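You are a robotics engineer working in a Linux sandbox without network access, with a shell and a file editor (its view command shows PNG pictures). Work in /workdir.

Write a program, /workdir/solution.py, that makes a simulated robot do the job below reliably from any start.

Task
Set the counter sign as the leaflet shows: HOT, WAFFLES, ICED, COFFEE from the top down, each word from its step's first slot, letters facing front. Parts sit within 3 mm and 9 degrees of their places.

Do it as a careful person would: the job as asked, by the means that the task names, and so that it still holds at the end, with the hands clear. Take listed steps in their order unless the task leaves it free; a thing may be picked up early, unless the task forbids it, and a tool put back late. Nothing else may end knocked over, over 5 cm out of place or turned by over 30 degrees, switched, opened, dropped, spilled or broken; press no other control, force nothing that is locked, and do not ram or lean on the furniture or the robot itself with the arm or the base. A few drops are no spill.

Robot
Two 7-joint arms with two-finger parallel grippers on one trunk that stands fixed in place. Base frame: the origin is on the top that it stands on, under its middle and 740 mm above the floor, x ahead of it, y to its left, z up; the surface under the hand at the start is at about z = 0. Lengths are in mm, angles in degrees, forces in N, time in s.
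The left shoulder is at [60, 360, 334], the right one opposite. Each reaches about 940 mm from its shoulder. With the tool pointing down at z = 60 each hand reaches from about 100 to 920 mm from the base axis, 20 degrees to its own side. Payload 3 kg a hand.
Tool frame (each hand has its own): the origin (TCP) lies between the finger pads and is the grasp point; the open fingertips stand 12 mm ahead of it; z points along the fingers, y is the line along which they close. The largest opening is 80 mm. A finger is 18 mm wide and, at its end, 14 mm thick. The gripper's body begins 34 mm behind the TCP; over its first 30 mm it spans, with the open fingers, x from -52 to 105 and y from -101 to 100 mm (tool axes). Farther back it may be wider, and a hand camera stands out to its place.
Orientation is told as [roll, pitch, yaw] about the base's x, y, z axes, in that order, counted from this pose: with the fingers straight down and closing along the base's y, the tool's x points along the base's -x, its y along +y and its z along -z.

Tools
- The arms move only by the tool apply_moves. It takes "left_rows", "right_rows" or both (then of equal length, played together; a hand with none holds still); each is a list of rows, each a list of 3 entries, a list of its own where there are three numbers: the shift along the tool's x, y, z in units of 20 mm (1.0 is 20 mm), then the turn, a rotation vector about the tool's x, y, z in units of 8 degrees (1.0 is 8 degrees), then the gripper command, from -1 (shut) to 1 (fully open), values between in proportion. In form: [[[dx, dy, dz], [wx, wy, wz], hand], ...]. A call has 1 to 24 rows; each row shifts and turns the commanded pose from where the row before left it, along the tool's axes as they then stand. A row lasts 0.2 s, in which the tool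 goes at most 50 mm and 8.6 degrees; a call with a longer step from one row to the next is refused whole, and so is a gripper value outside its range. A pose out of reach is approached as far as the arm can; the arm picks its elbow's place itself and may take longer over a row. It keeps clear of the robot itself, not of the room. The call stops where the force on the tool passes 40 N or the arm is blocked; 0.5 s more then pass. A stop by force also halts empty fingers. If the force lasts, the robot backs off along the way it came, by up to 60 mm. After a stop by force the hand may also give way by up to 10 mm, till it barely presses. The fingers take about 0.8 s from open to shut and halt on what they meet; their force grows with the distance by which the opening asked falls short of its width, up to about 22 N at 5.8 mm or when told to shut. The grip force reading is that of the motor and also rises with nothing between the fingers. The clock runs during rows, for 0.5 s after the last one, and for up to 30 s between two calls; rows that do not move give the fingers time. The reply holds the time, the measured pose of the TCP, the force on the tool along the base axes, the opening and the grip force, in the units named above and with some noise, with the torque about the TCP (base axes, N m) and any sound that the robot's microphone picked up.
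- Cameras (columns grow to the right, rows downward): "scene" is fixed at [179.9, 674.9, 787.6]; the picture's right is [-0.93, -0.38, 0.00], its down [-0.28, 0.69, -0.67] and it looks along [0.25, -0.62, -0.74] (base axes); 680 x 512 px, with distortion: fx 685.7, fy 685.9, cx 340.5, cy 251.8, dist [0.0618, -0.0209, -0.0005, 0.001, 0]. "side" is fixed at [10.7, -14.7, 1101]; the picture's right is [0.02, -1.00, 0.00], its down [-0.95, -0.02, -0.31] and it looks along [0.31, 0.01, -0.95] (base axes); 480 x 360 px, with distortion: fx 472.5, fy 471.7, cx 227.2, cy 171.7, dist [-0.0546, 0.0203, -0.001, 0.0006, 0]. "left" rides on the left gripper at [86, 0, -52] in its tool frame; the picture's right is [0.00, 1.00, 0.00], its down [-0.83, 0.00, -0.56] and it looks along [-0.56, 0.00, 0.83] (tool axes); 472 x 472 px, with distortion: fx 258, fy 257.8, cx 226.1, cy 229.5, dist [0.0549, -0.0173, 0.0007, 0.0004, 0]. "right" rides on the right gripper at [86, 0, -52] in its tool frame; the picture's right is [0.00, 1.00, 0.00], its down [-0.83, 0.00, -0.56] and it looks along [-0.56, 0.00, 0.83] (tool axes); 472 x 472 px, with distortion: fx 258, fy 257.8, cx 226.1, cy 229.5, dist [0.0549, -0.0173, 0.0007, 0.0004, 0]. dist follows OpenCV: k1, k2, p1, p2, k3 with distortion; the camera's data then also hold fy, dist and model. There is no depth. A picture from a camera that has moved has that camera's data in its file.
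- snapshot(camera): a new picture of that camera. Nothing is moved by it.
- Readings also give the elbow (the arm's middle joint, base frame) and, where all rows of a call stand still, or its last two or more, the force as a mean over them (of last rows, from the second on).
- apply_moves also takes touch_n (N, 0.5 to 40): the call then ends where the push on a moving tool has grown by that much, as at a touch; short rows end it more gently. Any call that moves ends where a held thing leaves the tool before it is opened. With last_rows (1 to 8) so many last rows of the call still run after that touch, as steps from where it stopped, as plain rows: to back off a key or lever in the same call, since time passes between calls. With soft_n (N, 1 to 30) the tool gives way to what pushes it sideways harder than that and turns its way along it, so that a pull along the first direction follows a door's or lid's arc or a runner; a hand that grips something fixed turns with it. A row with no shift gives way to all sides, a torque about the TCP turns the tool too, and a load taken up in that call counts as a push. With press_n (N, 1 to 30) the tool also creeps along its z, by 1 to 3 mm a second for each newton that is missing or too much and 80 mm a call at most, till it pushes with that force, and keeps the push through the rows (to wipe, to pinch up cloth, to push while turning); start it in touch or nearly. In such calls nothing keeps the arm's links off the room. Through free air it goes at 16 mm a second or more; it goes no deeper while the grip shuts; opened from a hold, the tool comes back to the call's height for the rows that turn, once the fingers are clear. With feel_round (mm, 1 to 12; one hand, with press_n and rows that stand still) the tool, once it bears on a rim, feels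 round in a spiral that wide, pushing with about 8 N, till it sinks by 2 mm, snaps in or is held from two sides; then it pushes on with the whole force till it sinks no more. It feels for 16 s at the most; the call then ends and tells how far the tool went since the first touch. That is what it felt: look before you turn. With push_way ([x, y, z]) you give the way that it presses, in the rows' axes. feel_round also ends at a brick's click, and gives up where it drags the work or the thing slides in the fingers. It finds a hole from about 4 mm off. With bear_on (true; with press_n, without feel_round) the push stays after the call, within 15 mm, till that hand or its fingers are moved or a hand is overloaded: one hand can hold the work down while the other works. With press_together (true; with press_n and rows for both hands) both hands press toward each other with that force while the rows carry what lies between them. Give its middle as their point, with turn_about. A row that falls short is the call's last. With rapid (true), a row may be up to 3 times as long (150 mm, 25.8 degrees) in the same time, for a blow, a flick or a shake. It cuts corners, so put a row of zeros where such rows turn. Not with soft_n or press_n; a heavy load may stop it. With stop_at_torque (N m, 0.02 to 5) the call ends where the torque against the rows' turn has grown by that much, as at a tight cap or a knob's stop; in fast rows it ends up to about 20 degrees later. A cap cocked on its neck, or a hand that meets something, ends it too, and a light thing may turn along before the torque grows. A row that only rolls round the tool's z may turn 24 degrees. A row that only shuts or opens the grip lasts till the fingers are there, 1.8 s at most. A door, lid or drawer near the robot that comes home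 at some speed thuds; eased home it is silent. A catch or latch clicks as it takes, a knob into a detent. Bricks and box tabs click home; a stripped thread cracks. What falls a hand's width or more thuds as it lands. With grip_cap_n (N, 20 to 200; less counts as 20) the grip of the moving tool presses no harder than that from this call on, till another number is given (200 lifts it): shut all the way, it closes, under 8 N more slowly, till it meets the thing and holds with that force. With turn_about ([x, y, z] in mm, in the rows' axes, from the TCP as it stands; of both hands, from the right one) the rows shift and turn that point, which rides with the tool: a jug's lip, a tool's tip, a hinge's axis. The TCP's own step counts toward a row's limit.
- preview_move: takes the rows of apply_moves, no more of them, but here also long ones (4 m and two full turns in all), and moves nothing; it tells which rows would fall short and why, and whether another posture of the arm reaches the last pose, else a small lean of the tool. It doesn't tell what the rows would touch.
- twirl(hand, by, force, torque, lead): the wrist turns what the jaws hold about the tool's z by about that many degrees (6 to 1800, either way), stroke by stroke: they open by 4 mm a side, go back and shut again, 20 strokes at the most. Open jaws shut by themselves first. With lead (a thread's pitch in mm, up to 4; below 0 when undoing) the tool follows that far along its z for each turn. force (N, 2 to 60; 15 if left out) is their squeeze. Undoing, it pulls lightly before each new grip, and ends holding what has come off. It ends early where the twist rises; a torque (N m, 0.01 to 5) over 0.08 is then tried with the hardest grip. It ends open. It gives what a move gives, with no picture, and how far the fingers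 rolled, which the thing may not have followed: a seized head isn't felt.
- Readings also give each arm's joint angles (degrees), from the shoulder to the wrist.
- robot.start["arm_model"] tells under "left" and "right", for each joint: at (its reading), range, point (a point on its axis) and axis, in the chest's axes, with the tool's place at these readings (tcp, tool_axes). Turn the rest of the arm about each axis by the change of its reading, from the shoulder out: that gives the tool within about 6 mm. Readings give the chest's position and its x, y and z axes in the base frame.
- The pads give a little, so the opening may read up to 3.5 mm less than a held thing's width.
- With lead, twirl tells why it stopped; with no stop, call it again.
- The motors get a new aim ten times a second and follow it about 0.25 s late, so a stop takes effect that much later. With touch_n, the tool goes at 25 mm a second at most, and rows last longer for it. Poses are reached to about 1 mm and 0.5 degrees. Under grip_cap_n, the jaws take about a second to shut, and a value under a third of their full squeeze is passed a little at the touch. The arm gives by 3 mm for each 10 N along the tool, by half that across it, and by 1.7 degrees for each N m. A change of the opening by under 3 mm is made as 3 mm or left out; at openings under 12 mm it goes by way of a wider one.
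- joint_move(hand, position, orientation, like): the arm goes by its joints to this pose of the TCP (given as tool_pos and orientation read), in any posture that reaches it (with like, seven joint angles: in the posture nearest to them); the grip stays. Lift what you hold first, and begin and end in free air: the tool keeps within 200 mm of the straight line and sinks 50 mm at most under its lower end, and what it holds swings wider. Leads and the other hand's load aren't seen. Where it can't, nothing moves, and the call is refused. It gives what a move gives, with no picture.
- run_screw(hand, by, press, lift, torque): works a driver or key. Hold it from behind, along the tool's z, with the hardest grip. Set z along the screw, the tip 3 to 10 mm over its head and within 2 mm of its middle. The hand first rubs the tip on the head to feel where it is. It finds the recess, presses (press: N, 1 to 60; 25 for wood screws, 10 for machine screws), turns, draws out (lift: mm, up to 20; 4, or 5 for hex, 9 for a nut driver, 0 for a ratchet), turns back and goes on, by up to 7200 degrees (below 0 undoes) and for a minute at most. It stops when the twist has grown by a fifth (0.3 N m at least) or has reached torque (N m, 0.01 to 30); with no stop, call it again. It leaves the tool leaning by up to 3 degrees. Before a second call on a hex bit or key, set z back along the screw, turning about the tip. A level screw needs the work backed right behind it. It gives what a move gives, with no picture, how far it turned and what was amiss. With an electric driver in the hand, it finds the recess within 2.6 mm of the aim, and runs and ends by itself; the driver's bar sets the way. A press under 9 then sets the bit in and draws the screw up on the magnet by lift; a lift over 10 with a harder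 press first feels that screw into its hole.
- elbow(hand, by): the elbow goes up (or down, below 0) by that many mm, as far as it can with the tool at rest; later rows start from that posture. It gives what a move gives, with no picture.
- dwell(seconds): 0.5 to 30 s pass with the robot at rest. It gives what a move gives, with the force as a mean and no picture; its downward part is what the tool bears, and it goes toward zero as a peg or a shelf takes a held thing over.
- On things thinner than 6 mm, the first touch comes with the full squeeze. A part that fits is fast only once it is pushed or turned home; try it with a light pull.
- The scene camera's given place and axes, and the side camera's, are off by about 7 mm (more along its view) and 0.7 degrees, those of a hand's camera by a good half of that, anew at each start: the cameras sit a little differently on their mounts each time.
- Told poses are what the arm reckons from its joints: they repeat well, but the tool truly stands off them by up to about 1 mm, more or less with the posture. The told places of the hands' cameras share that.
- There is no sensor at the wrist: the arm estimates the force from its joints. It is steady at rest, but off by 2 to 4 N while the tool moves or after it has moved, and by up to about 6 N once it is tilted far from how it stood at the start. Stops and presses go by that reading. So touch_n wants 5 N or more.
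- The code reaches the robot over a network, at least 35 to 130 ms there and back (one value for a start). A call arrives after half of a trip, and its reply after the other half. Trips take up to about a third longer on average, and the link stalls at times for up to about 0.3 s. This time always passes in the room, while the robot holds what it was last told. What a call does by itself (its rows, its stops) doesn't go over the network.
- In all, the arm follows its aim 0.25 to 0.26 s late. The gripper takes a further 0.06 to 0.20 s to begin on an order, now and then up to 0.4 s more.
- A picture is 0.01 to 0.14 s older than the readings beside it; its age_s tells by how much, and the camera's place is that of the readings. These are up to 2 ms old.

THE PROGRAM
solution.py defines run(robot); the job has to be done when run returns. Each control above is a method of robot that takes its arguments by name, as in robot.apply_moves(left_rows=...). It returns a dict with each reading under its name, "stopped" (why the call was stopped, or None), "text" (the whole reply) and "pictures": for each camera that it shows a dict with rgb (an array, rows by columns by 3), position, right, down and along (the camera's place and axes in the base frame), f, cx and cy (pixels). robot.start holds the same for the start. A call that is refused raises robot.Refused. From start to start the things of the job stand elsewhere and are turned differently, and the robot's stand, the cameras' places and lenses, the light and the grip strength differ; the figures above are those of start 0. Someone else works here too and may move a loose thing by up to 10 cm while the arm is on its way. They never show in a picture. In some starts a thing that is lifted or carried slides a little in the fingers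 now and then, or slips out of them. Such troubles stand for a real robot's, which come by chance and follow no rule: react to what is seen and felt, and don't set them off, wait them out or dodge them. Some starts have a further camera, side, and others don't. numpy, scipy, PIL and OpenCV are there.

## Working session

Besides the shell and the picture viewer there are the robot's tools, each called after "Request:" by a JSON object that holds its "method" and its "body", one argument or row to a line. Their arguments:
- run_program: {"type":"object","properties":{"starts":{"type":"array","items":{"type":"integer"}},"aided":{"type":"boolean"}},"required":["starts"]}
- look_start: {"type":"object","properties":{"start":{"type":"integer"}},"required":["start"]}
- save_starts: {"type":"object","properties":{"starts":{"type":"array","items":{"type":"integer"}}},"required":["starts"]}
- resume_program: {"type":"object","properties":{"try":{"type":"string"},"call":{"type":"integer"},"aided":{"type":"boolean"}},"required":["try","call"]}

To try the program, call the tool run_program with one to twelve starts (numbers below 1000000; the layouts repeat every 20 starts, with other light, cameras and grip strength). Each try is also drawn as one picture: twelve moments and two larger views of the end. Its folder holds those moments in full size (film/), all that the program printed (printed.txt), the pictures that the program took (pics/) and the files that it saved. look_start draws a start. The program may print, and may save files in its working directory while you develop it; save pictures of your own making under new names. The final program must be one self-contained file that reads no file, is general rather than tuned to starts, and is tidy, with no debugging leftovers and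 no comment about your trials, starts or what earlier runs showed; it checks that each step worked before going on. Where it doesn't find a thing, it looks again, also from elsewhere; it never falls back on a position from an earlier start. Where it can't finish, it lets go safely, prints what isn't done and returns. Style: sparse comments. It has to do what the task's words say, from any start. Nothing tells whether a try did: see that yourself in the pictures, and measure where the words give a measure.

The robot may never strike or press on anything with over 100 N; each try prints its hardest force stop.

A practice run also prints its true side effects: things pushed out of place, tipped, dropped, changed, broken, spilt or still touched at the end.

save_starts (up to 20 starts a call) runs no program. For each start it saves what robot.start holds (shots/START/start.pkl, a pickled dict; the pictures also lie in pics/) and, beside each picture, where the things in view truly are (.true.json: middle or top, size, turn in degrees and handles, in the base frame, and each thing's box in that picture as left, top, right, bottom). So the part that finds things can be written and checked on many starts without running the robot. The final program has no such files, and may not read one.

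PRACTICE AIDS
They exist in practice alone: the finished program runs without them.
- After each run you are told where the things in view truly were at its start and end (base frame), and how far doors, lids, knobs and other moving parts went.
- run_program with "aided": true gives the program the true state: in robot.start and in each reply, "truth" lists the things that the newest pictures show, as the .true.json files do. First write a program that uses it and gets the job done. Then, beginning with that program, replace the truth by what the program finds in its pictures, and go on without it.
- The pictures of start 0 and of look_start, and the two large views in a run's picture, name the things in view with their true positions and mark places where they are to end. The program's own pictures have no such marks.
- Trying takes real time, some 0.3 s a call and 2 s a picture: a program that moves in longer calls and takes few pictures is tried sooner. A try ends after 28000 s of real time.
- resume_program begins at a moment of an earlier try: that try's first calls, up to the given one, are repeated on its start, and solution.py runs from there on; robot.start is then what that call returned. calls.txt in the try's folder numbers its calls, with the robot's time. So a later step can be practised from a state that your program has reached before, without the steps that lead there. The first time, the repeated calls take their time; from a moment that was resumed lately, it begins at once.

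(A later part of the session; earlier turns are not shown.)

```bash
cd /workdir; wc -l src/*.py; cat build.sh; cat src/10_base.py
```

```text
  174 src/10_base.py
  274 src/20_view.py
   78 src/30_tiles.py
   92 src/35_letters.py
   86 src/38_room.py
   78 src/40_arm.py
  142 src/45_arm.py
  236 src/50_scene.py
  263 src/60_plan.py
  459 src/70_job.py
   51 src/90_debug.py
 1933 total
#!/bin/bash
cd /workdir
if [ "$1" = final ]; then cat src/[0-8]*.py | grep -v '#DBG' > solution.py; else cat src/*.py > solution.py; fi
python3 -m py_compile solution.py && wc -l solution.py
"""Sets the counter sign: stands the letter tiles in the slots of the stepped stand.

Lengths are in mm and angles in degrees. A pose is a 4 x 4 matrix in the base frame. The axes of
the stand and of a tile are x in reading direction, y to the back and z up.
"""
import contextlib
import copy
import itertools
from collections import Counter

import cv2
import numpy as np
from scipy import ndimage
from scipy.optimize import least_squares
from scipy.spatial.transform import Rotation

WORDS = ("COFFEE", "ICED", "WAFFLES", "HOT")  # the leaflet's order, from the lowest step up
HANDS = ("left", "right")
UP = np.array([0.0, 0.0, 1.0])

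TILE_HALF = np.array([13.0, 7.0, 22.0])
TILE_CHAMFER = 2.0  # round the foot
TRAY_HALF = (150.0, 134.0)
TRAY_FLOOR, TRAY_RIM = 4.0, 12.0
RAILS = (-100.0, 0.0, 100.0)
LEAFLET_HALF = (290.0, 185.0, 30.0)
STAND_HALF_LENGTH = 116.5
STEP_DEPTH = 46.0
STEP_TOPS = (26.0, 60.0, 94.0, 128.0)
SLOTS_PER_STEP = 7
SLOT_PITCH = 31.0
SLOT_HALF = (13.6, 7.6)
SLOT_DEPTH = 10.0

FINGERTIP = 12.4  # ahead of the TCP
GRIP_DEPTH = 9.5  # of the fingertips under a tile's top; deeper, the hand would hit the steps
PAD_HALF, PAD_FRONT, PAD_BACK, PAD_THICKNESS = 8.75, 9.3, -5.7, 9.45
BODY_ROWS = 25  # of a hand camera's picture, which show the hand itself
EDGE_NOISE = 0.3  # pixels


# ---------------------------------------------------------------- geometry

def unit(v):
    return v / np.maximum(np.linalg.norm(v, axis=-1, keepdims=True), 1e-9)


def spread(v):
    """The length of vectors as seen from above."""
    return np.hypot(v[..., 0], v[..., 1])


def pose(place=(0, 0, 0), turn=(0, 0, 0)):
    """The pose at a place, turned by a rotation vector or matrix."""
    result = np.eye(4)
    turn = np.asarray(turn, float)
    result[:3, :3] = turn if turn.ndim == 2 else cv2.Rodrigues(np.radians(turn))[0]
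    result[:3, 3] = place
    return result


def level_pose(place, yaw):
    return pose(place, (0, 0, yaw))


def levelled(frame):
    return level_pose((*frame[:2, 3], 0), yaw_of(frame))


def tool_pose(place, yaw=0.0, pitch=0.0, roll=0.0):
    turn = Rotation.from_euler("xyz", [roll, pitch, yaw], degrees=True).as_matrix()
    return pose(place, turn @ np.diag([-1.0, 1.0, -1.0]))


def inverse(frame):
    return pose(-frame[:3, :3].T @ frame[:3, 3], frame[:3, :3].T)


def shifted(frame, by):
    result = frame.copy()
    result[:3, 3] += by
    return result


def nudged(frame, step):
    """The pose shifted by step[:3] and turned about its own origin by step[3:], in base axes."""
    return pose(frame[:3, 3] + step[:3], pose(turn=step[3:6])[:3, :3] @ frame[:3, :3])


def carry(frame, points):
    return np.asarray(points, float) @ frame[:3, :3].T + frame[:3, 3]


def turn_between(a, b):
    return Rotation.from_matrix(b[:3, :3] @ a[:3, :3].T).as_rotvec(degrees=True)


def distance(a, b):
    return float(np.linalg.norm(a[:3, 3] - b[:3, 3]))


def yaw_of(frame):
    return float(np.degrees(np.arctan2(frame[1, 0], frame[0, 0])))


def wrap(angle):
    return (angle + 180.0) % 360.0 - 180.0


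def lattice(*axes):
    return np.stack(np.meshgrid(*axes, indexing="ij"), -1).reshape(-1, len(axes)).astype(float)


class Trouble(Exception):
    """A step did not go as planned."""


class Boxes:
    """A set of solid boxes, each given as (pose, half sizes)."""

    def __init__(self, boxes):
        self.boxes = list(boxes)
        self.turns = np.array([b[0][:3, :3] for b in self.boxes]).reshape(-1, 3, 3)
        self.places = np.array([b[0][:3, 3] for b in self.boxes]).reshape(-1, 3)
        self.halves = np.array([b[1] for b in self.boxes], float).reshape(-1, 1, 3)

    def local(self, points):
        return (points.reshape(1, -1, 3) - self.places[:, None]) @ self.turns

    def clearance(self, points):
        """Signed distance of each point from the nearest box."""
        if not self.boxes:
            return np.full(points.shape[:-1], np.inf)
        over = np.abs(self.local(points)) - self.halves
        gap = np.linalg.norm(np.maximum(over, 0), axis=2) + np.minimum(over.max(axis=2), 0)
        return gap.min(axis=0).reshape(points.shape[:-1])

    def near(self, points, margin):
        """The boxes that may come within the margin of these points."""
        flat = points.reshape(-1, 3)
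        low, high = flat.min(axis=0), flat.max(axis=0)
        extent = (np.abs(self.turns) * self.halves).sum(axis=2) + (high - low) / 2 + margin
        close = (np.abs(self.places - (low + high) / 2) < extent).all(axis=1)
        return Boxes(itertools.compress(self.boxes, close))

    def hide(self, points, eye, spare=1.0):
        """Which points have a box between them and the eye."""
        if not self.boxes:
            return np.zeros(points.shape[:-1], bool)
        start = self.local(eye)
        ray = self.local(points) - start
        ray[np.abs(ray) < 1e-9] = 1e-9
        a, b = (-self.halves - start) / ray, (self.halves - start) / ray
        enter, leave = np.minimum(a, b).max(axis=2), np.maximum(a, b).min(axis=2)
        end = 1 - spare / np.linalg.norm(ray, axis=2)
        hit = (enter < np.minimum(leave, end)) & (leave > 0)
        return hit.any(axis=0).reshape(points.shape[:-1])


def slot_middle(step, slot):
    return np.array([(slot - (SLOTS_PER_STEP - 1) / 2) * SLOT_PITCH,
                     (step - 1.5) * STEP_DEPTH, STEP_TOPS[step]])


def seat_pose(stand, step, slot):
    """The pose of a tile that sits in this slot."""
    return stand @ pose(slot_middle(step, slot) + UP * (TILE_HALF[2] - SLOT_DEPTH))


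def stand_boxes(stand, shrink=0.0):
    return [(stand @ pose((0, (step - 1.5) * STEP_DEPTH, top / 2)),
             np.array([STAND_HALF_LENGTH, STEP_DEPTH / 2, top / 2]) - shrink)
            for step, top in enumerate(STEP_TOPS)]
```

```bash
cd /workdir; cat src/50_scene.py
```

```text
# ---------------------------------------------------------------- what is known of the table

class Tile:
    """A loose tile. Once its letter is read, its frame is the tile's own."""

    def __init__(self, frame, upright=0.0, askew=False):
        self.frame, self.askew = frame, askew
        self.scores = np.zeros((len(LETTERS), len(FLIPS)))
        self.scores[:, 1::2] -= upright
        self.letter = None
        self.read_from = []
        self.searches = self.moves = 0
        self.failures = Counter()

    @property
    def box(self):
        return self.frame, TILE_HALF


class Scene:
    def __init__(self):
        self.stand = None
        self.stand_lost = False
        self.trays = {}
        self.leaflets = []
        self.loose = []
        self.lost = []
        self.seated = {}
        self.room = None

    def seat(self, step, slot):
        return seat_pose(self.stand, step, slot)

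    def things(self, skip=None):
        """Everything that stands up from the table."""
        boxes = self.leaflets + [tile.box for tile in self.loose if tile is not skip]
        if self.stand is not None:
            boxes += stand_boxes(self.stand) + [(self.seat(*key), TILE_HALF) for key in self.seated]
        return boxes

    def solids(self, skip=None):
        return Boxes(self.things(skip) + FIXTURES
                     + [box for tray in self.trays.values() for box in tray_boxes(tray)])

    def floor(self, points):
        """The height of the table, tray or step under these points."""
        height = np.zeros(np.shape(points)[:-1])
        plates = [tray_boxes(tray)[0] for tray in self.trays.values()] + stand_boxes(self.stand)
        for frame, half in plates:
            over = (np.abs(carry(inverse(frame), points)[..., :2]) < half[:2]).all(axis=-1)
            height = np.where(over, frame[2, 3] + half[2], height)
        return height

    def measure_room(self):
        """The stretch of table that the things on it show to be free of walls."""
        corners = np.concatenate([carry(tray, lattice((-1, 1), (-1, 1), [0]) * (*TRAY_HALF, 0))
                                  for tray in self.trays.values()])
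        self.room = (corners[:, 0].max() + 170, corners[:, 1].min() - 120, corners[:, 1].max() + 120)

    def safe_height(self):
        """Above this nothing is in the way, even if the stand has been pushed aside."""
        if self.room is None:
            return 230.0
        if self.missing() or any(map(self.on_stand, self.loose)):
            return STEP_TOPS[-1] + 2 * TILE_HALF[2] + 12
        tops = [STEP_TOPS[step] + 2 * TILE_HALF[2] - SLOT_DEPTH for step, _ in self.seated]
        return max(STEP_TOPS + tuple(tops)) + 12

    def missing(self):
        return sum(map(len, WORDS)) - len(self.seated) - len(self.loose)

    def open_slots(self, step):
        return [(step, slot) for slot in range(len(WORDS[step])) if (step, slot) not in self.seated]

    def unread(self):
        return [tile for tile in self.loose if tile.letter is None]

    def loose_near(self, frames, reach):
        """The loose tiles round these places, the nearest first."""
        gaps = {tile: min((distance(tile.frame, frame) for frame in frames), default=0) for tile in self.loose}
        return sorted((tile for tile in gaps if 0 < gaps[tile] < reach), key=gaps.get)

    def name_tiles(self):
        """Gives each tile its letter once that is clearly the likeliest of those left."""
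        while True:
            left = Counter("".join(WORDS))
            left.subtract(tile.letter for tile in [*self.seated.values(), *self.loose])
            spent = np.array([[-15.0 * (left[letter] < 1)] for letter in LETTERS])
            best = (6.0, None, None)
            for tile in self.unread():
                scores = (tile.scores + spent).ravel()
                second, first = np.argsort(scores)[-2:]
                if scores[first] - scores[second] > best[0]:
                    best = (scores[first] - scores[second], tile, first)
            _, tile, index = best
            if tile is None:
                return
            tile.letter = LETTERS[index // len(FLIPS)]
            tile.frame = tile.frame @ FLIPS[index % len(FLIPS)]
            dbg('  named', tile.letter, tile.frame[:3, 3], '%.0f' % yaw_of(tile.frame), 'margin %.0f' % best[0])  #DBG

    def fit_tile(self, frame, views, skip=None, freedom=(4, 4, 0.7, 0, 0, 6), reaches=(4, 2.5, 1.5),
                 lit_top=False):
        things = self.things(skip)
        sights = [tile_sight(view, frame, things, lit_top) for view in views]
        return Fit(frame, sights, freedom, reaches)

    def refit(self, tile, view, play, reaches=(3, 1.5)):
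        loose = 4 * tile.askew
        return self.fit_tile(tile.frame, [view], tile, (play, play, 0.3 + loose / 2, loose, loose, 1.5 * play), reaches)

    def lose(self, tile):
        dbg('  LOST', tile.letter, tile.frame[:3, 3])  #DBG
        if tile in self.loose:
            self.loose.remove(tile)
        tile.searches = 0
        self.lost.append(tile)

    def review(self, view):
        """Gives up the stand and the tiles that this picture shows to have left their places."""
        if distance(view.frame, self.stand) < 450:
            fit = fit_stand(self.stand, [view], self.seated, [tile.box for tile in self.loose], (3, 1.5))
            if len(fit.agree) >= 25 and (fit.share < 0.45 or distance(fit.frame, self.stand) > 6):
                dbg('  STAND LOST', len(fit.agree), fit.share, fit.step[:3])  #DBG
                self.stand_lost = True
                return
        for tile in list(self.loose):
            if distance(view.frame, tile.frame) < 380:
                fit = self.refit(tile, view, 1.5)
                if len(fit.agree) >= 12 and fit.share < 0.45:
                    self.lose(tile)

    def check_seat(self, view, key, read=False):
        """Gives up a slot whose tile this picture shows to be gone, too high or of another letter."""
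        tile = self.seated.pop(key)
        tile.frame = self.seat(*key)
        fit = self.fit_tile(tile.frame, [view], None, (0.7, 0.7, 3, 1, 1, 1), (5, 3, 1.5))
        scores = read_tile(view, fit.frame, self.things()) if read else np.zeros_like(tile.scores)
        doubt = scores.max() - scores[LETTERS.index(tile.letter), 0]
        dbg('  seat', tile.letter, fit.step[:3], len(fit.agree), '%.2f' % fit.share, 'doubt %.0f of %.0f' % (doubt, np.ptp(scores)))  #DBG
        if len(fit.agree) >= 8 and fit.share < 0.4:
            self.lose(tile)
        elif doubt > 20:
            self.loose.append(Tile(tile.frame))
        elif fit.count >= 8 and fit.step[2] > 3:
            tile.frame = fit.frame
            self.loose.append(tile)
        else:
            self.seated[key] = tile

    def on_stand(self, tile):
        return bool(self.floor(tile.frame[:3, 3]) > TRAY_FLOOR)

    def add(self, tile):
        """Enters a tile that was found; one that has not moved after all keeps its letter."""
        frame = tile.frame
        if self.lost:
            old = min(self.lost, key=lambda lost: distance(lost.frame, frame))
            self.lost.remove(old)
            tile.moves = old.moves
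            for flip in FLIPS if old.letter and distance(old.frame, frame) < 4 else ():
                if np.linalg.norm(turn_between(old.frame, frame @ flip)) < 10:
                    tile.frame, tile.letter, tile.failures = frame @ flip, old.letter, old.failures
        self.loose.append(tile)

    def read_letters(self, view):
        for tile in self.unread():
            fit = self.refit(tile, view, 1.5)
            if fit.share > 0.65:
                others = [(frame, half + 1) for frame, half in self.things(tile)]
                tile.scores += read_tile(view, fit.frame, others)
        self.name_tiles()

    def add_standing(self, views, middle, half=280.0):
        """Adds the standing tiles that all these pictures agree on."""
        height = TRAY_FLOOR + 2 * TILE_HALF[2]
        for place, yaw, _ in find_tops(views[0], views[0].grey, middle, half, height)[:60]:
            place[2] = self.floor(place) + TILE_HALF[2]
            things = self.things()
            if not self.missing():
                return
            if Boxes(things).clearance(place[None])[0] < 5 or not views[0].shows(place + UP * 22, things):
                continue
            fit = self.fit_tile(level_pose(place, yaw), views, freedom=(5, 5, 1.5, 0, 0, 8), lit_top=True)
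            if fit.share > 0.8 and fit.count >= 14 and abs(fit.step[2]) < 4:
                frame = self.fit_tile(level_pose((*fit.frame[:2, 3], place[2]), yaw_of(fit.frame)),
                                      views, freedom=(5, 5, 0, 0, 0, 8), lit_top=True).frame
                self.add(Tile(frame, upright=10.0))
                dbg('  tile', frame[:3, 3], '%.0f' % yaw_of(frame), fit.count, '%.2f %.1f' % (fit.share, fit.step[2]))  #DBG

    def seeds(self, view, middle, half):
        """Rough poses of unknown tiles in this picture, with any side up, on the table or a step."""
        known, seeds, areas = Boxes(self.things()), [], [(0.0, middle, half)]
        if spread(self.stand[:2, 3] - middle) < half + 120:
            areas += [(frame[2, 3] * 2, frame[:2, 3], 150.0) for frame, _ in stand_boxes(self.stand)]
        for side, (ground, centre, span) in itertools.product(np.eye(3), areas):
            sizes = np.rint(2 * lying_axes(side)[1]).astype(int)
            for top, yaw, score in find_tops(view, view.rgb[..., 2], centre, span, ground + sizes[2] + 2, sizes, 0.03)[:40]:
                near = self.floor(top + lattice((-12, 0, 12), (-12, 0, 12), [0]))
                frame = resting_pose(np.r_[top[:2], ground or min(near[4], TRAY_FLOOR)], side, yaw)
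                if (np.abs(near - ground).min() < 5 and known.clearance(frame[None, :3, 3])[0] > 3
                        and not known.hide(top[None], view.eye, 0)[0]):
                    seeds.append((score, frame))
        return [frame for _, frame in sorted(seeds, key=lambda seed: -seed[0])[:20]]

    def add_fallen(self, views, middle, half):
        """Adds tiles in any pose that all these pictures agree on, the clearest first."""
        finds = []
        for seed in [seed for view in views for seed in self.seeds(view, middle, half)]:
            for tilt, bonus in ((0, 1.15), (8, 1.0)):
                freedom = (5, 5, 0.5 + tilt / 2, tilt, tilt, 8)
                fit = self.fit_tile(seed, views, None, freedom, (5, 3))
                if fit.share > 0.45:
                    fit = self.fit_tile(fit.frame, views, None, freedom, (3, 2, 1.5))
                    finds.append((fit.support * fit.share * bonus, fit, tilt > 0))
        for _, fit, askew in sorted(finds, key=lambda find: -find[0]):
            core = carry(fit.frame, lattice((-8, 0, 8), [0], (-16, 0, 16)))
            if self.missing() and fit.share > 0.75 and fit.count >= 20 and self.solids().clearance(core).min() > 2:
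                dbg('  fallen', fit.frame[:3, 3], fit.frame[2, :3], askew, fit.count, '%.2f %.1f' % (fit.share, fit.support))  #DBG
                self.add(Tile(fit.frame, askew=askew))

    def free_spots(self, tile, radius, away=0.0):
        """Places on the trays and the table with level room around them, the nearest first."""
        front, right, left = self.room
        spots = lattice(np.arange(190, front - 70, 17), np.arange(right + 110, left - 110, 17), [6])
        uneven = self.things(tile)
        for tray in self.trays.values():
            uneven += tray_boxes(tray)[1:] + [(tray @ pose((x, 0, 0)), np.array([13, 112, 10]))
                                              for x in RAILS]
        spots = spots[Boxes(uneven).clearance(spots) > radius]
        spots[:, 2] = self.floor(spots)
        far = np.linalg.norm(spots - tile.frame[:3, 3], axis=1)
        cost = far + 150 * (spots[:, 2] == 0) + 1000 * (far < away)
        return spots[np.argsort(cost)]
```

```bash
cd /workdir; cat src/60_plan.py
```

```text
# ---------------------------------------------------------------- planning

# Room for a grip: the opening beyond the tile's width, the margins of the fingers and of the hand.
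AMPLE, ROOMY, TIGHT = (14.0, 1.5, 6.0), (8.0, 1.5, 5.0), (3.5, 0.3, 1.5)


def has_room(scene, arm, tools, points, margin, skip=None, slack=0.0):
    """For each tool pose: whether these points of the hand keep clear of things, walls and robot."""
    solids, column = scene.solids(skip), np.abs(arm.kinematics.shoulder)
    front, right, left = scene.room or (np.inf, -np.inf, np.inf)
    for tool in tools:
        cloud = carry(tool, points)
        x, y, _ = cloud.T
        free = min(spread(np.c_[x, np.abs(y)] - column[:2]).min() - 108,
                   front - x.max(), y.min() - right, left - y.max())
        yield free > -slack and (solids.near(cloud, np.max(margin)).clearance(cloud) > margin - slack).all()


def clear(scene, arm, tools, points, margin, skip=None):
    """Which tool poses the arm reaches with these points of the hand clear of everything."""
    tools = np.asarray(tools).reshape(-1, 4, 4)
    good, _, wrist, elbow = arm.kinematics.solve(tools)
    good &= scene.solids(skip).clearance(np.stack([wrist, elbow], axis=1)).min(axis=1) > 70
    good[good] = list(has_room(scene, arm, tools[good], points, margin, skip))
    return good


def lifted(tool, points, height):
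    """The tool's pose, raised if need be till all these points are above that height."""
    return shifted(tool, UP * max(height - carry(tool, points)[:, 2].min(), 0))


def hops_through(scene, arm, stops, points, skip, slack):
    """Short joint moves from stop to stop, each as the poses on its way and its last angles."""
    easy, postures, _, _ = arm.kinematics.solve(np.array(stops), slack)
    if not easy[1:].all():
        return None
    hops = []
    for start, end, first, last in zip(stops, stops[1:], postures, postures[1:]):
        count = int(max(distance(start, end) / 250, np.abs(last - first).max() / 100)) + 1
        angles = np.linspace(first, last, 8 * count + 1)[1:]
        tools = [arm.kinematics.forward(posture) for posture in angles[:-1]] + [end]
        if (min(carry(tool, points)[:, 2].min() for tool in tools) < scene.safe_height() - slack / 2
                or not all(has_room(scene, arm, tools[not hops:], points, 10.0, skip, slack))):
            return None
        hops += [(tools[i:i + 8], angles[i + 7]) for i in range(0, len(tools), 8)]
    return hops


def route(scene, arm, start, goal, points, skip=None, slack=0.0):
    """A pose to rise to and the hops that lead from there to above the goal, or None."""
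    under_other_hand = (max(start[2, 3], goal[2, 3]) > 400
                        and min(start[1, 3] * arm.side, goal[1, 3] * arm.side) < -100)
    for heights, detour in itertools.product(((4, 30, 60), (100, 160)), range(5)):
        for height in scene.safe_height() + np.array(heights):
            first, last = (lifted(tool, points, height) for tool in (start, goal))
            out, back = (shifted(tool, (80, 0, 0)) for tool in (first, last))
            vias = ([], [arm.gate], [out], [back], [out, arm.gate, back])[detour]
            if under_other_hand and detour not in (1, 4):
                continue
            if distance(first, start) < 1 or arm.kinematics.solve(first[None], slack)[0][0]:
                hops = hops_through(scene, arm, [first, *vias, last], points, skip, slack)
                if hops:
                    return first, hops
    return None


class Grip:
    """One way for one arm to hold a tile that rests with this side up; hold is in its frame."""

    def __init__(self, arm, side, yaw, lean=0.0, shift=0.0):
        axes, half = lying_axes(side)
        along, across = half[:2] if yaw % 180 == 0 else half[1::-1]
        sin, cos = abs(np.sin(np.radians(lean))), np.cos(np.radians(lean))
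        depth = min(GRIP_DEPTH + 9 * sin, 2 * half[2] - 2)
        place = (shift * max(along - 9, 0), 0, half[2] - depth + FINGERTIP * cos + 9 * sin)
        self.hold = axes @ pose(turn=UP * yaw) @ tool_pose(place, pitch=lean)
        self.arm, self.width, self.key = arm, 2 * across, (arm.hand, *side, yaw, lean, shift)

    def fits(self, scene, tile, frames, room):
        """At which of these poses of the tile the hand has room to come and go."""
        spare, for_fingers, for_body = room
        tools = np.asarray(frames).reshape(-1, 4, 4) @ self.hold
        good, points = tools[:, 2, 2] < -0.4, hand_points(self.width + spare)
        margin = np.where(points[:, 2] > -30, for_fingers, for_body)
        for height in (*(tools[:, 2, 3] + [[0], [30], [70]]), scene.safe_height() + 60):
            if good.any():
                tools[:, 2, 3] = height
                good[good] = clear(scene, self.arm, tools[good], points, margin, tile)
        return good


def plain_grips(arms, side, shifts):
    return [Grip(arm, side, yaw, lean, shift) for lean in (0, 20, -20, 35, -32, 45, 52, 58)
            for shift in shifts for arm in arms for yaw in (0, 180, 90, 270)]


def tipping_grips(arms, side, end):
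    """Grips on a lying tile from its top (1) or its foot (-1), which also reach it standing."""
    grips = [Grip(arm, side, yaw, lean, np.sign(lean))
             for lean in (50, -30, 46, -26) for arm in arms for yaw in (90, 270)]
    return [grip for grip in grips if grip.hold[2, 3] * end > 0]


def transfers(scene, tile, grips, side, then=None, away=0.0):
    """Grips and free places, with this side up, to which they can take the tile for a next grip."""
    spots = scene.free_spots(tile, 24 if side[2] else 32, away)[:300:3] if grips else []
    for first in range(0, len(spots), 6):
        rests = np.array([resting_pose(spot, side, yaw_of(scene.stand) + turn) for spot in spots[first:first + 6]
                          for turn in (0, 45, -45, 90, -90, 135, -135, 180)])
        if then is not None:
            rests = rests[np.any([grip.fits(scene, tile, rests, AMPLE) for grip in then], axis=0)]
        for grip in grips if len(rests) else ():
            for rest in rests[grip.fits(scene, tile, rests, AMPLE)][:1]:
                yield grip, rest


def seating_grips(scene, arms, seat=None):
    """The grips with which a tile can be set into this seat."""
    grips = [Grip(arm, UP, yaw) for arm in arms for yaw in (0, 180)]
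    return [grip for grip in grips if seat is None or (
        grip.fits(scene, None, seat, TIGHT)[0]
        and route(scene, grip.arm, grip.arm.gate, seat @ grip.hold, with_tile(grip.hold, grip.width)))]


def plan_moves(scene, arms, tile, seating, seat=None):
    """Grips on a tile and where each takes it: to the seat, to a better pose, or just elsewhere."""
    arms = sorted(arms, key=lambda arm: np.linalg.norm(arm.kinematics.shoulder - tile.frame[:3, 3]))
    seating = sorted(seating, key=lambda grip: arms.index(grip.arm))
    side = upper_side(tile.frame)
    if side[2] > 0:
        tips = []
    elif side[2] == 0:
        tips = [(tipping_grips(arms, side, 1), UP, seating)]
    else:
        tips = [(tipping_grips(arms, flank, -1), flank, tipping_grips(arms, flank, 1))
                for flank in np.array([(1, 0, 0), (-1, 0, 0), (0, -1, 0), (0, 1, 0)])]
    for room in (ROOMY, TIGHT):
        def usable(grips):
            return [grip for grip in grips if grip.fits(scene, tile, tile.frame, room)[0]]

        if seat is not None and not tips:
            yield from ((grip, seat) for grip in usable(seating))
        if tile.moves >= 7:
            continue
        for grips, new_side, then in tips:
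            yield from itertools.islice(transfers(scene, tile, usable(grips), new_side, then), 4)
        grips = usable(plain_grips(arms, side, [0])) or usable(plain_grips(arms, side, [-1, 1]))
        then = [grip for tip in tips[:2] for grip in tip[0]] or seating
        yield from itertools.islice(transfers(scene, tile, grips, side, then, 70 * (seat is None)), 12)


def choose_move(scene, arms, tile, seating, seat=None):
    """The first planned move that has a way and has not gone wrong yet, or else least often."""
    failed = []
    for grip, target in plan_moves(scene, arms, tile, seating, seat):
        arm, start = grip.arm, tile.frame @ grip.hold
        if (tile.failures[grip.key] < 3
                and route(scene, arm, arm.gate, start, hand_points(grip.width + AMPLE[0]), tile)
                and route(scene, arm, start, target @ grip.hold, with_tile(grip.hold, grip.width), tile)):
            if not tile.failures[grip.key]:
                return grip, target
            failed.append((grip, target))
    return min(failed, key=lambda move: tile.failures[move[0].key], default=None)


def plan_push(scene, arms, keys):
    """An arm, its pose at a riser and the least push backward that brings these slots in reach."""
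    moved = copy.copy(scene)
    moved.loose, moved.lost = [], []
    for way in (0, 15, 25, 35, 45, 60, None):
        moved.stand = scene.stand @ pose((0, way or 0, 0))
        if all(seating_grips(moved, arms, moved.seat(*key)) for key in keys):
            break
    if not way:
        return None
    points = hand_points(80)
    # The fingertips lead and push low on the riser, as the stand would rock if pushed higher.
    for step, lean, way_round, arm in itertools.product((0, 1), (25, 15), (1, -1), arms):
        hold = tool_pose((0, 0, 0), -90 * way_round, lean * way_round)
        tips = carry(hold, points[points[:, 2] > 0])
        hold[1:3, 3] = (step - 1) * STEP_DEPTH - 5 - tips[:, 1].max(), STEP_TOPS[step] + 4 - tips[:, 2].min()
        if all(clear(state, arm, [shifted(state.stand @ hold, UP * up) for up in (0, 20, 40, 70)],
                     points, 2.0).all() for state in (scene, moved)):
            return arm, scene.stand @ hold, way
    return None


def viewpoints(target, azimuths, elevations, heights, mount):
    """Tool poses at these heights whose camera sees the target from these directions."""
    tools = []
    for azimuth, swing, pitch in lattice(azimuths, (0, -30, 30, -60, 60), (-15, 5, 25)):
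        tool = tool_pose((0, 0, 0), azimuth + 180 + swing, pitch)
        base = target - tool[:3, :3] @ mount[:3, 3]
        for elevation, height in lattice(elevations, heights):
            ray = pose(turn=(0, 0, azimuth))[:3, :3] @ pose(turn=(0, -elevation, 0))[:3, 0]
            tools.append(shifted(tool, base + ray * (height - base[2]) / ray[2]))
    return np.array(tools)


def reading_worth(camera, faces, things=None):
    """How well the camera would show each of these tile fronts."""
    points = np.array([carry(face, lattice((-10, 10), [-TILE_HALF[1]], (-6, 18))) for face in faces])
    toward = camera.eye - points.mean(axis=1)
    facing = -(unit(toward) * np.array([face[:3, 1] for face in faces])).sum(axis=1)
    detail = facing * camera.focal[0] ** 2 / (toward ** 2).sum(axis=1)
    seen = camera.frames(camera.project(points), 25)
    if things is not None:
        seen &= ~things.hide(points, camera.eye)
    return np.clip(detail, 0, 1.3) ** 1.5 * (facing > 0.3) * seen.mean(axis=1) ** 3


def best_views(scene, arms, target, directions, worth, avoid, apart=50):
    """Arms and tool poses for the pictures of the highest worth, away from earlier ones."""
    options = []
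    for arm in arms:
        tools = viewpoints(target, *directions, arm.mount)
        for tool in tools[arm.kinematics.solve(tools)[0] & (tools[:, 2, 3] > target[2] + 60)]:
            camera = Camera(arm.lens, tool @ arm.mount)
            if all(np.linalg.norm(camera.eye - eye) > apart for eye in avoid):
                ease = (1.2 if arm.busy else 1) * (1 - distance(tool, arm.aim) / 5000
                                                   - abs(wrap(heading(tool) - heading(arm.aim))) / 2000)
                ease *= 1 if target[1] * arm.side > -100 else 0.6
                options.append((ease * worth(camera, None), ease, arm, tool, camera))
    ranked, points = [], hand_points(80)
    for hope, ease, arm, tool, camera in sorted(options, key=lambda option: -option[0]):
        if hope <= (sorted(entry[0] for entry in ranked)[-3] if len(ranked) >= 3 else 0):
            break
        if clear(scene, arm, tool, points, 20.0)[0]:
            value = ease * worth(camera, Boxes(scene.things() + finger_boxes(tool, 80)))
            ranked += [(value, arm, tool)] if value > 0 else []
    return [entry[1:] for entry in sorted(ranked, key=lambda entry: -entry[0])[:3]]


def reading_views(scene, arms, faces, weights, avoid):
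    """Views of these tile fronts, above all of the first; closer ones once others have failed."""
    face = faces[0]
    heights = scene.safe_height() + 22 + np.array((0, 50) if len(avoid) < 3 else (-55, -25, 0, 50))
    azimuths = np.degrees(np.arctan2(-face[1, 1], -face[0, 1])) + np.array([0, -25, 25, -50, 50])
    directions = ((np.arange(0, 360, 60), (60, 80), heights) if face[2, 1] < -0.7
                  else (azimuths, (30, 37, 44, 52, 60), heights))

    def worth(camera, things):
        each = reading_worth(camera, faces, things)
        return each @ weights * (each[0] > 0.05)

    return best_views(scene, arms, face[:3, 3] + UP * 6, directions, worth, avoid)


def overhead_views(scene, arms, place, reach, avoid):
    """Views from above of the table round this place."""
    ring = place + lattice((-0.3, 0, 0.3), (-0.3, 0, 0.3), [0]) * reach

    def worth(camera, things):
        seen = camera.frames(camera.project(ring), 30)
        if things is not None:
            seen &= ~things.hide(ring, camera.eye, spare=60)
        return seen[4] * seen.mean() * unit(camera.eye - place)[2] ** 2

    directions = np.arange(0, 360, 45), (82, 70, 55), [place[2] + reach - 85]
    return best_views(scene, arms, place, directions, worth, avoid, 0.3 * reach)
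```

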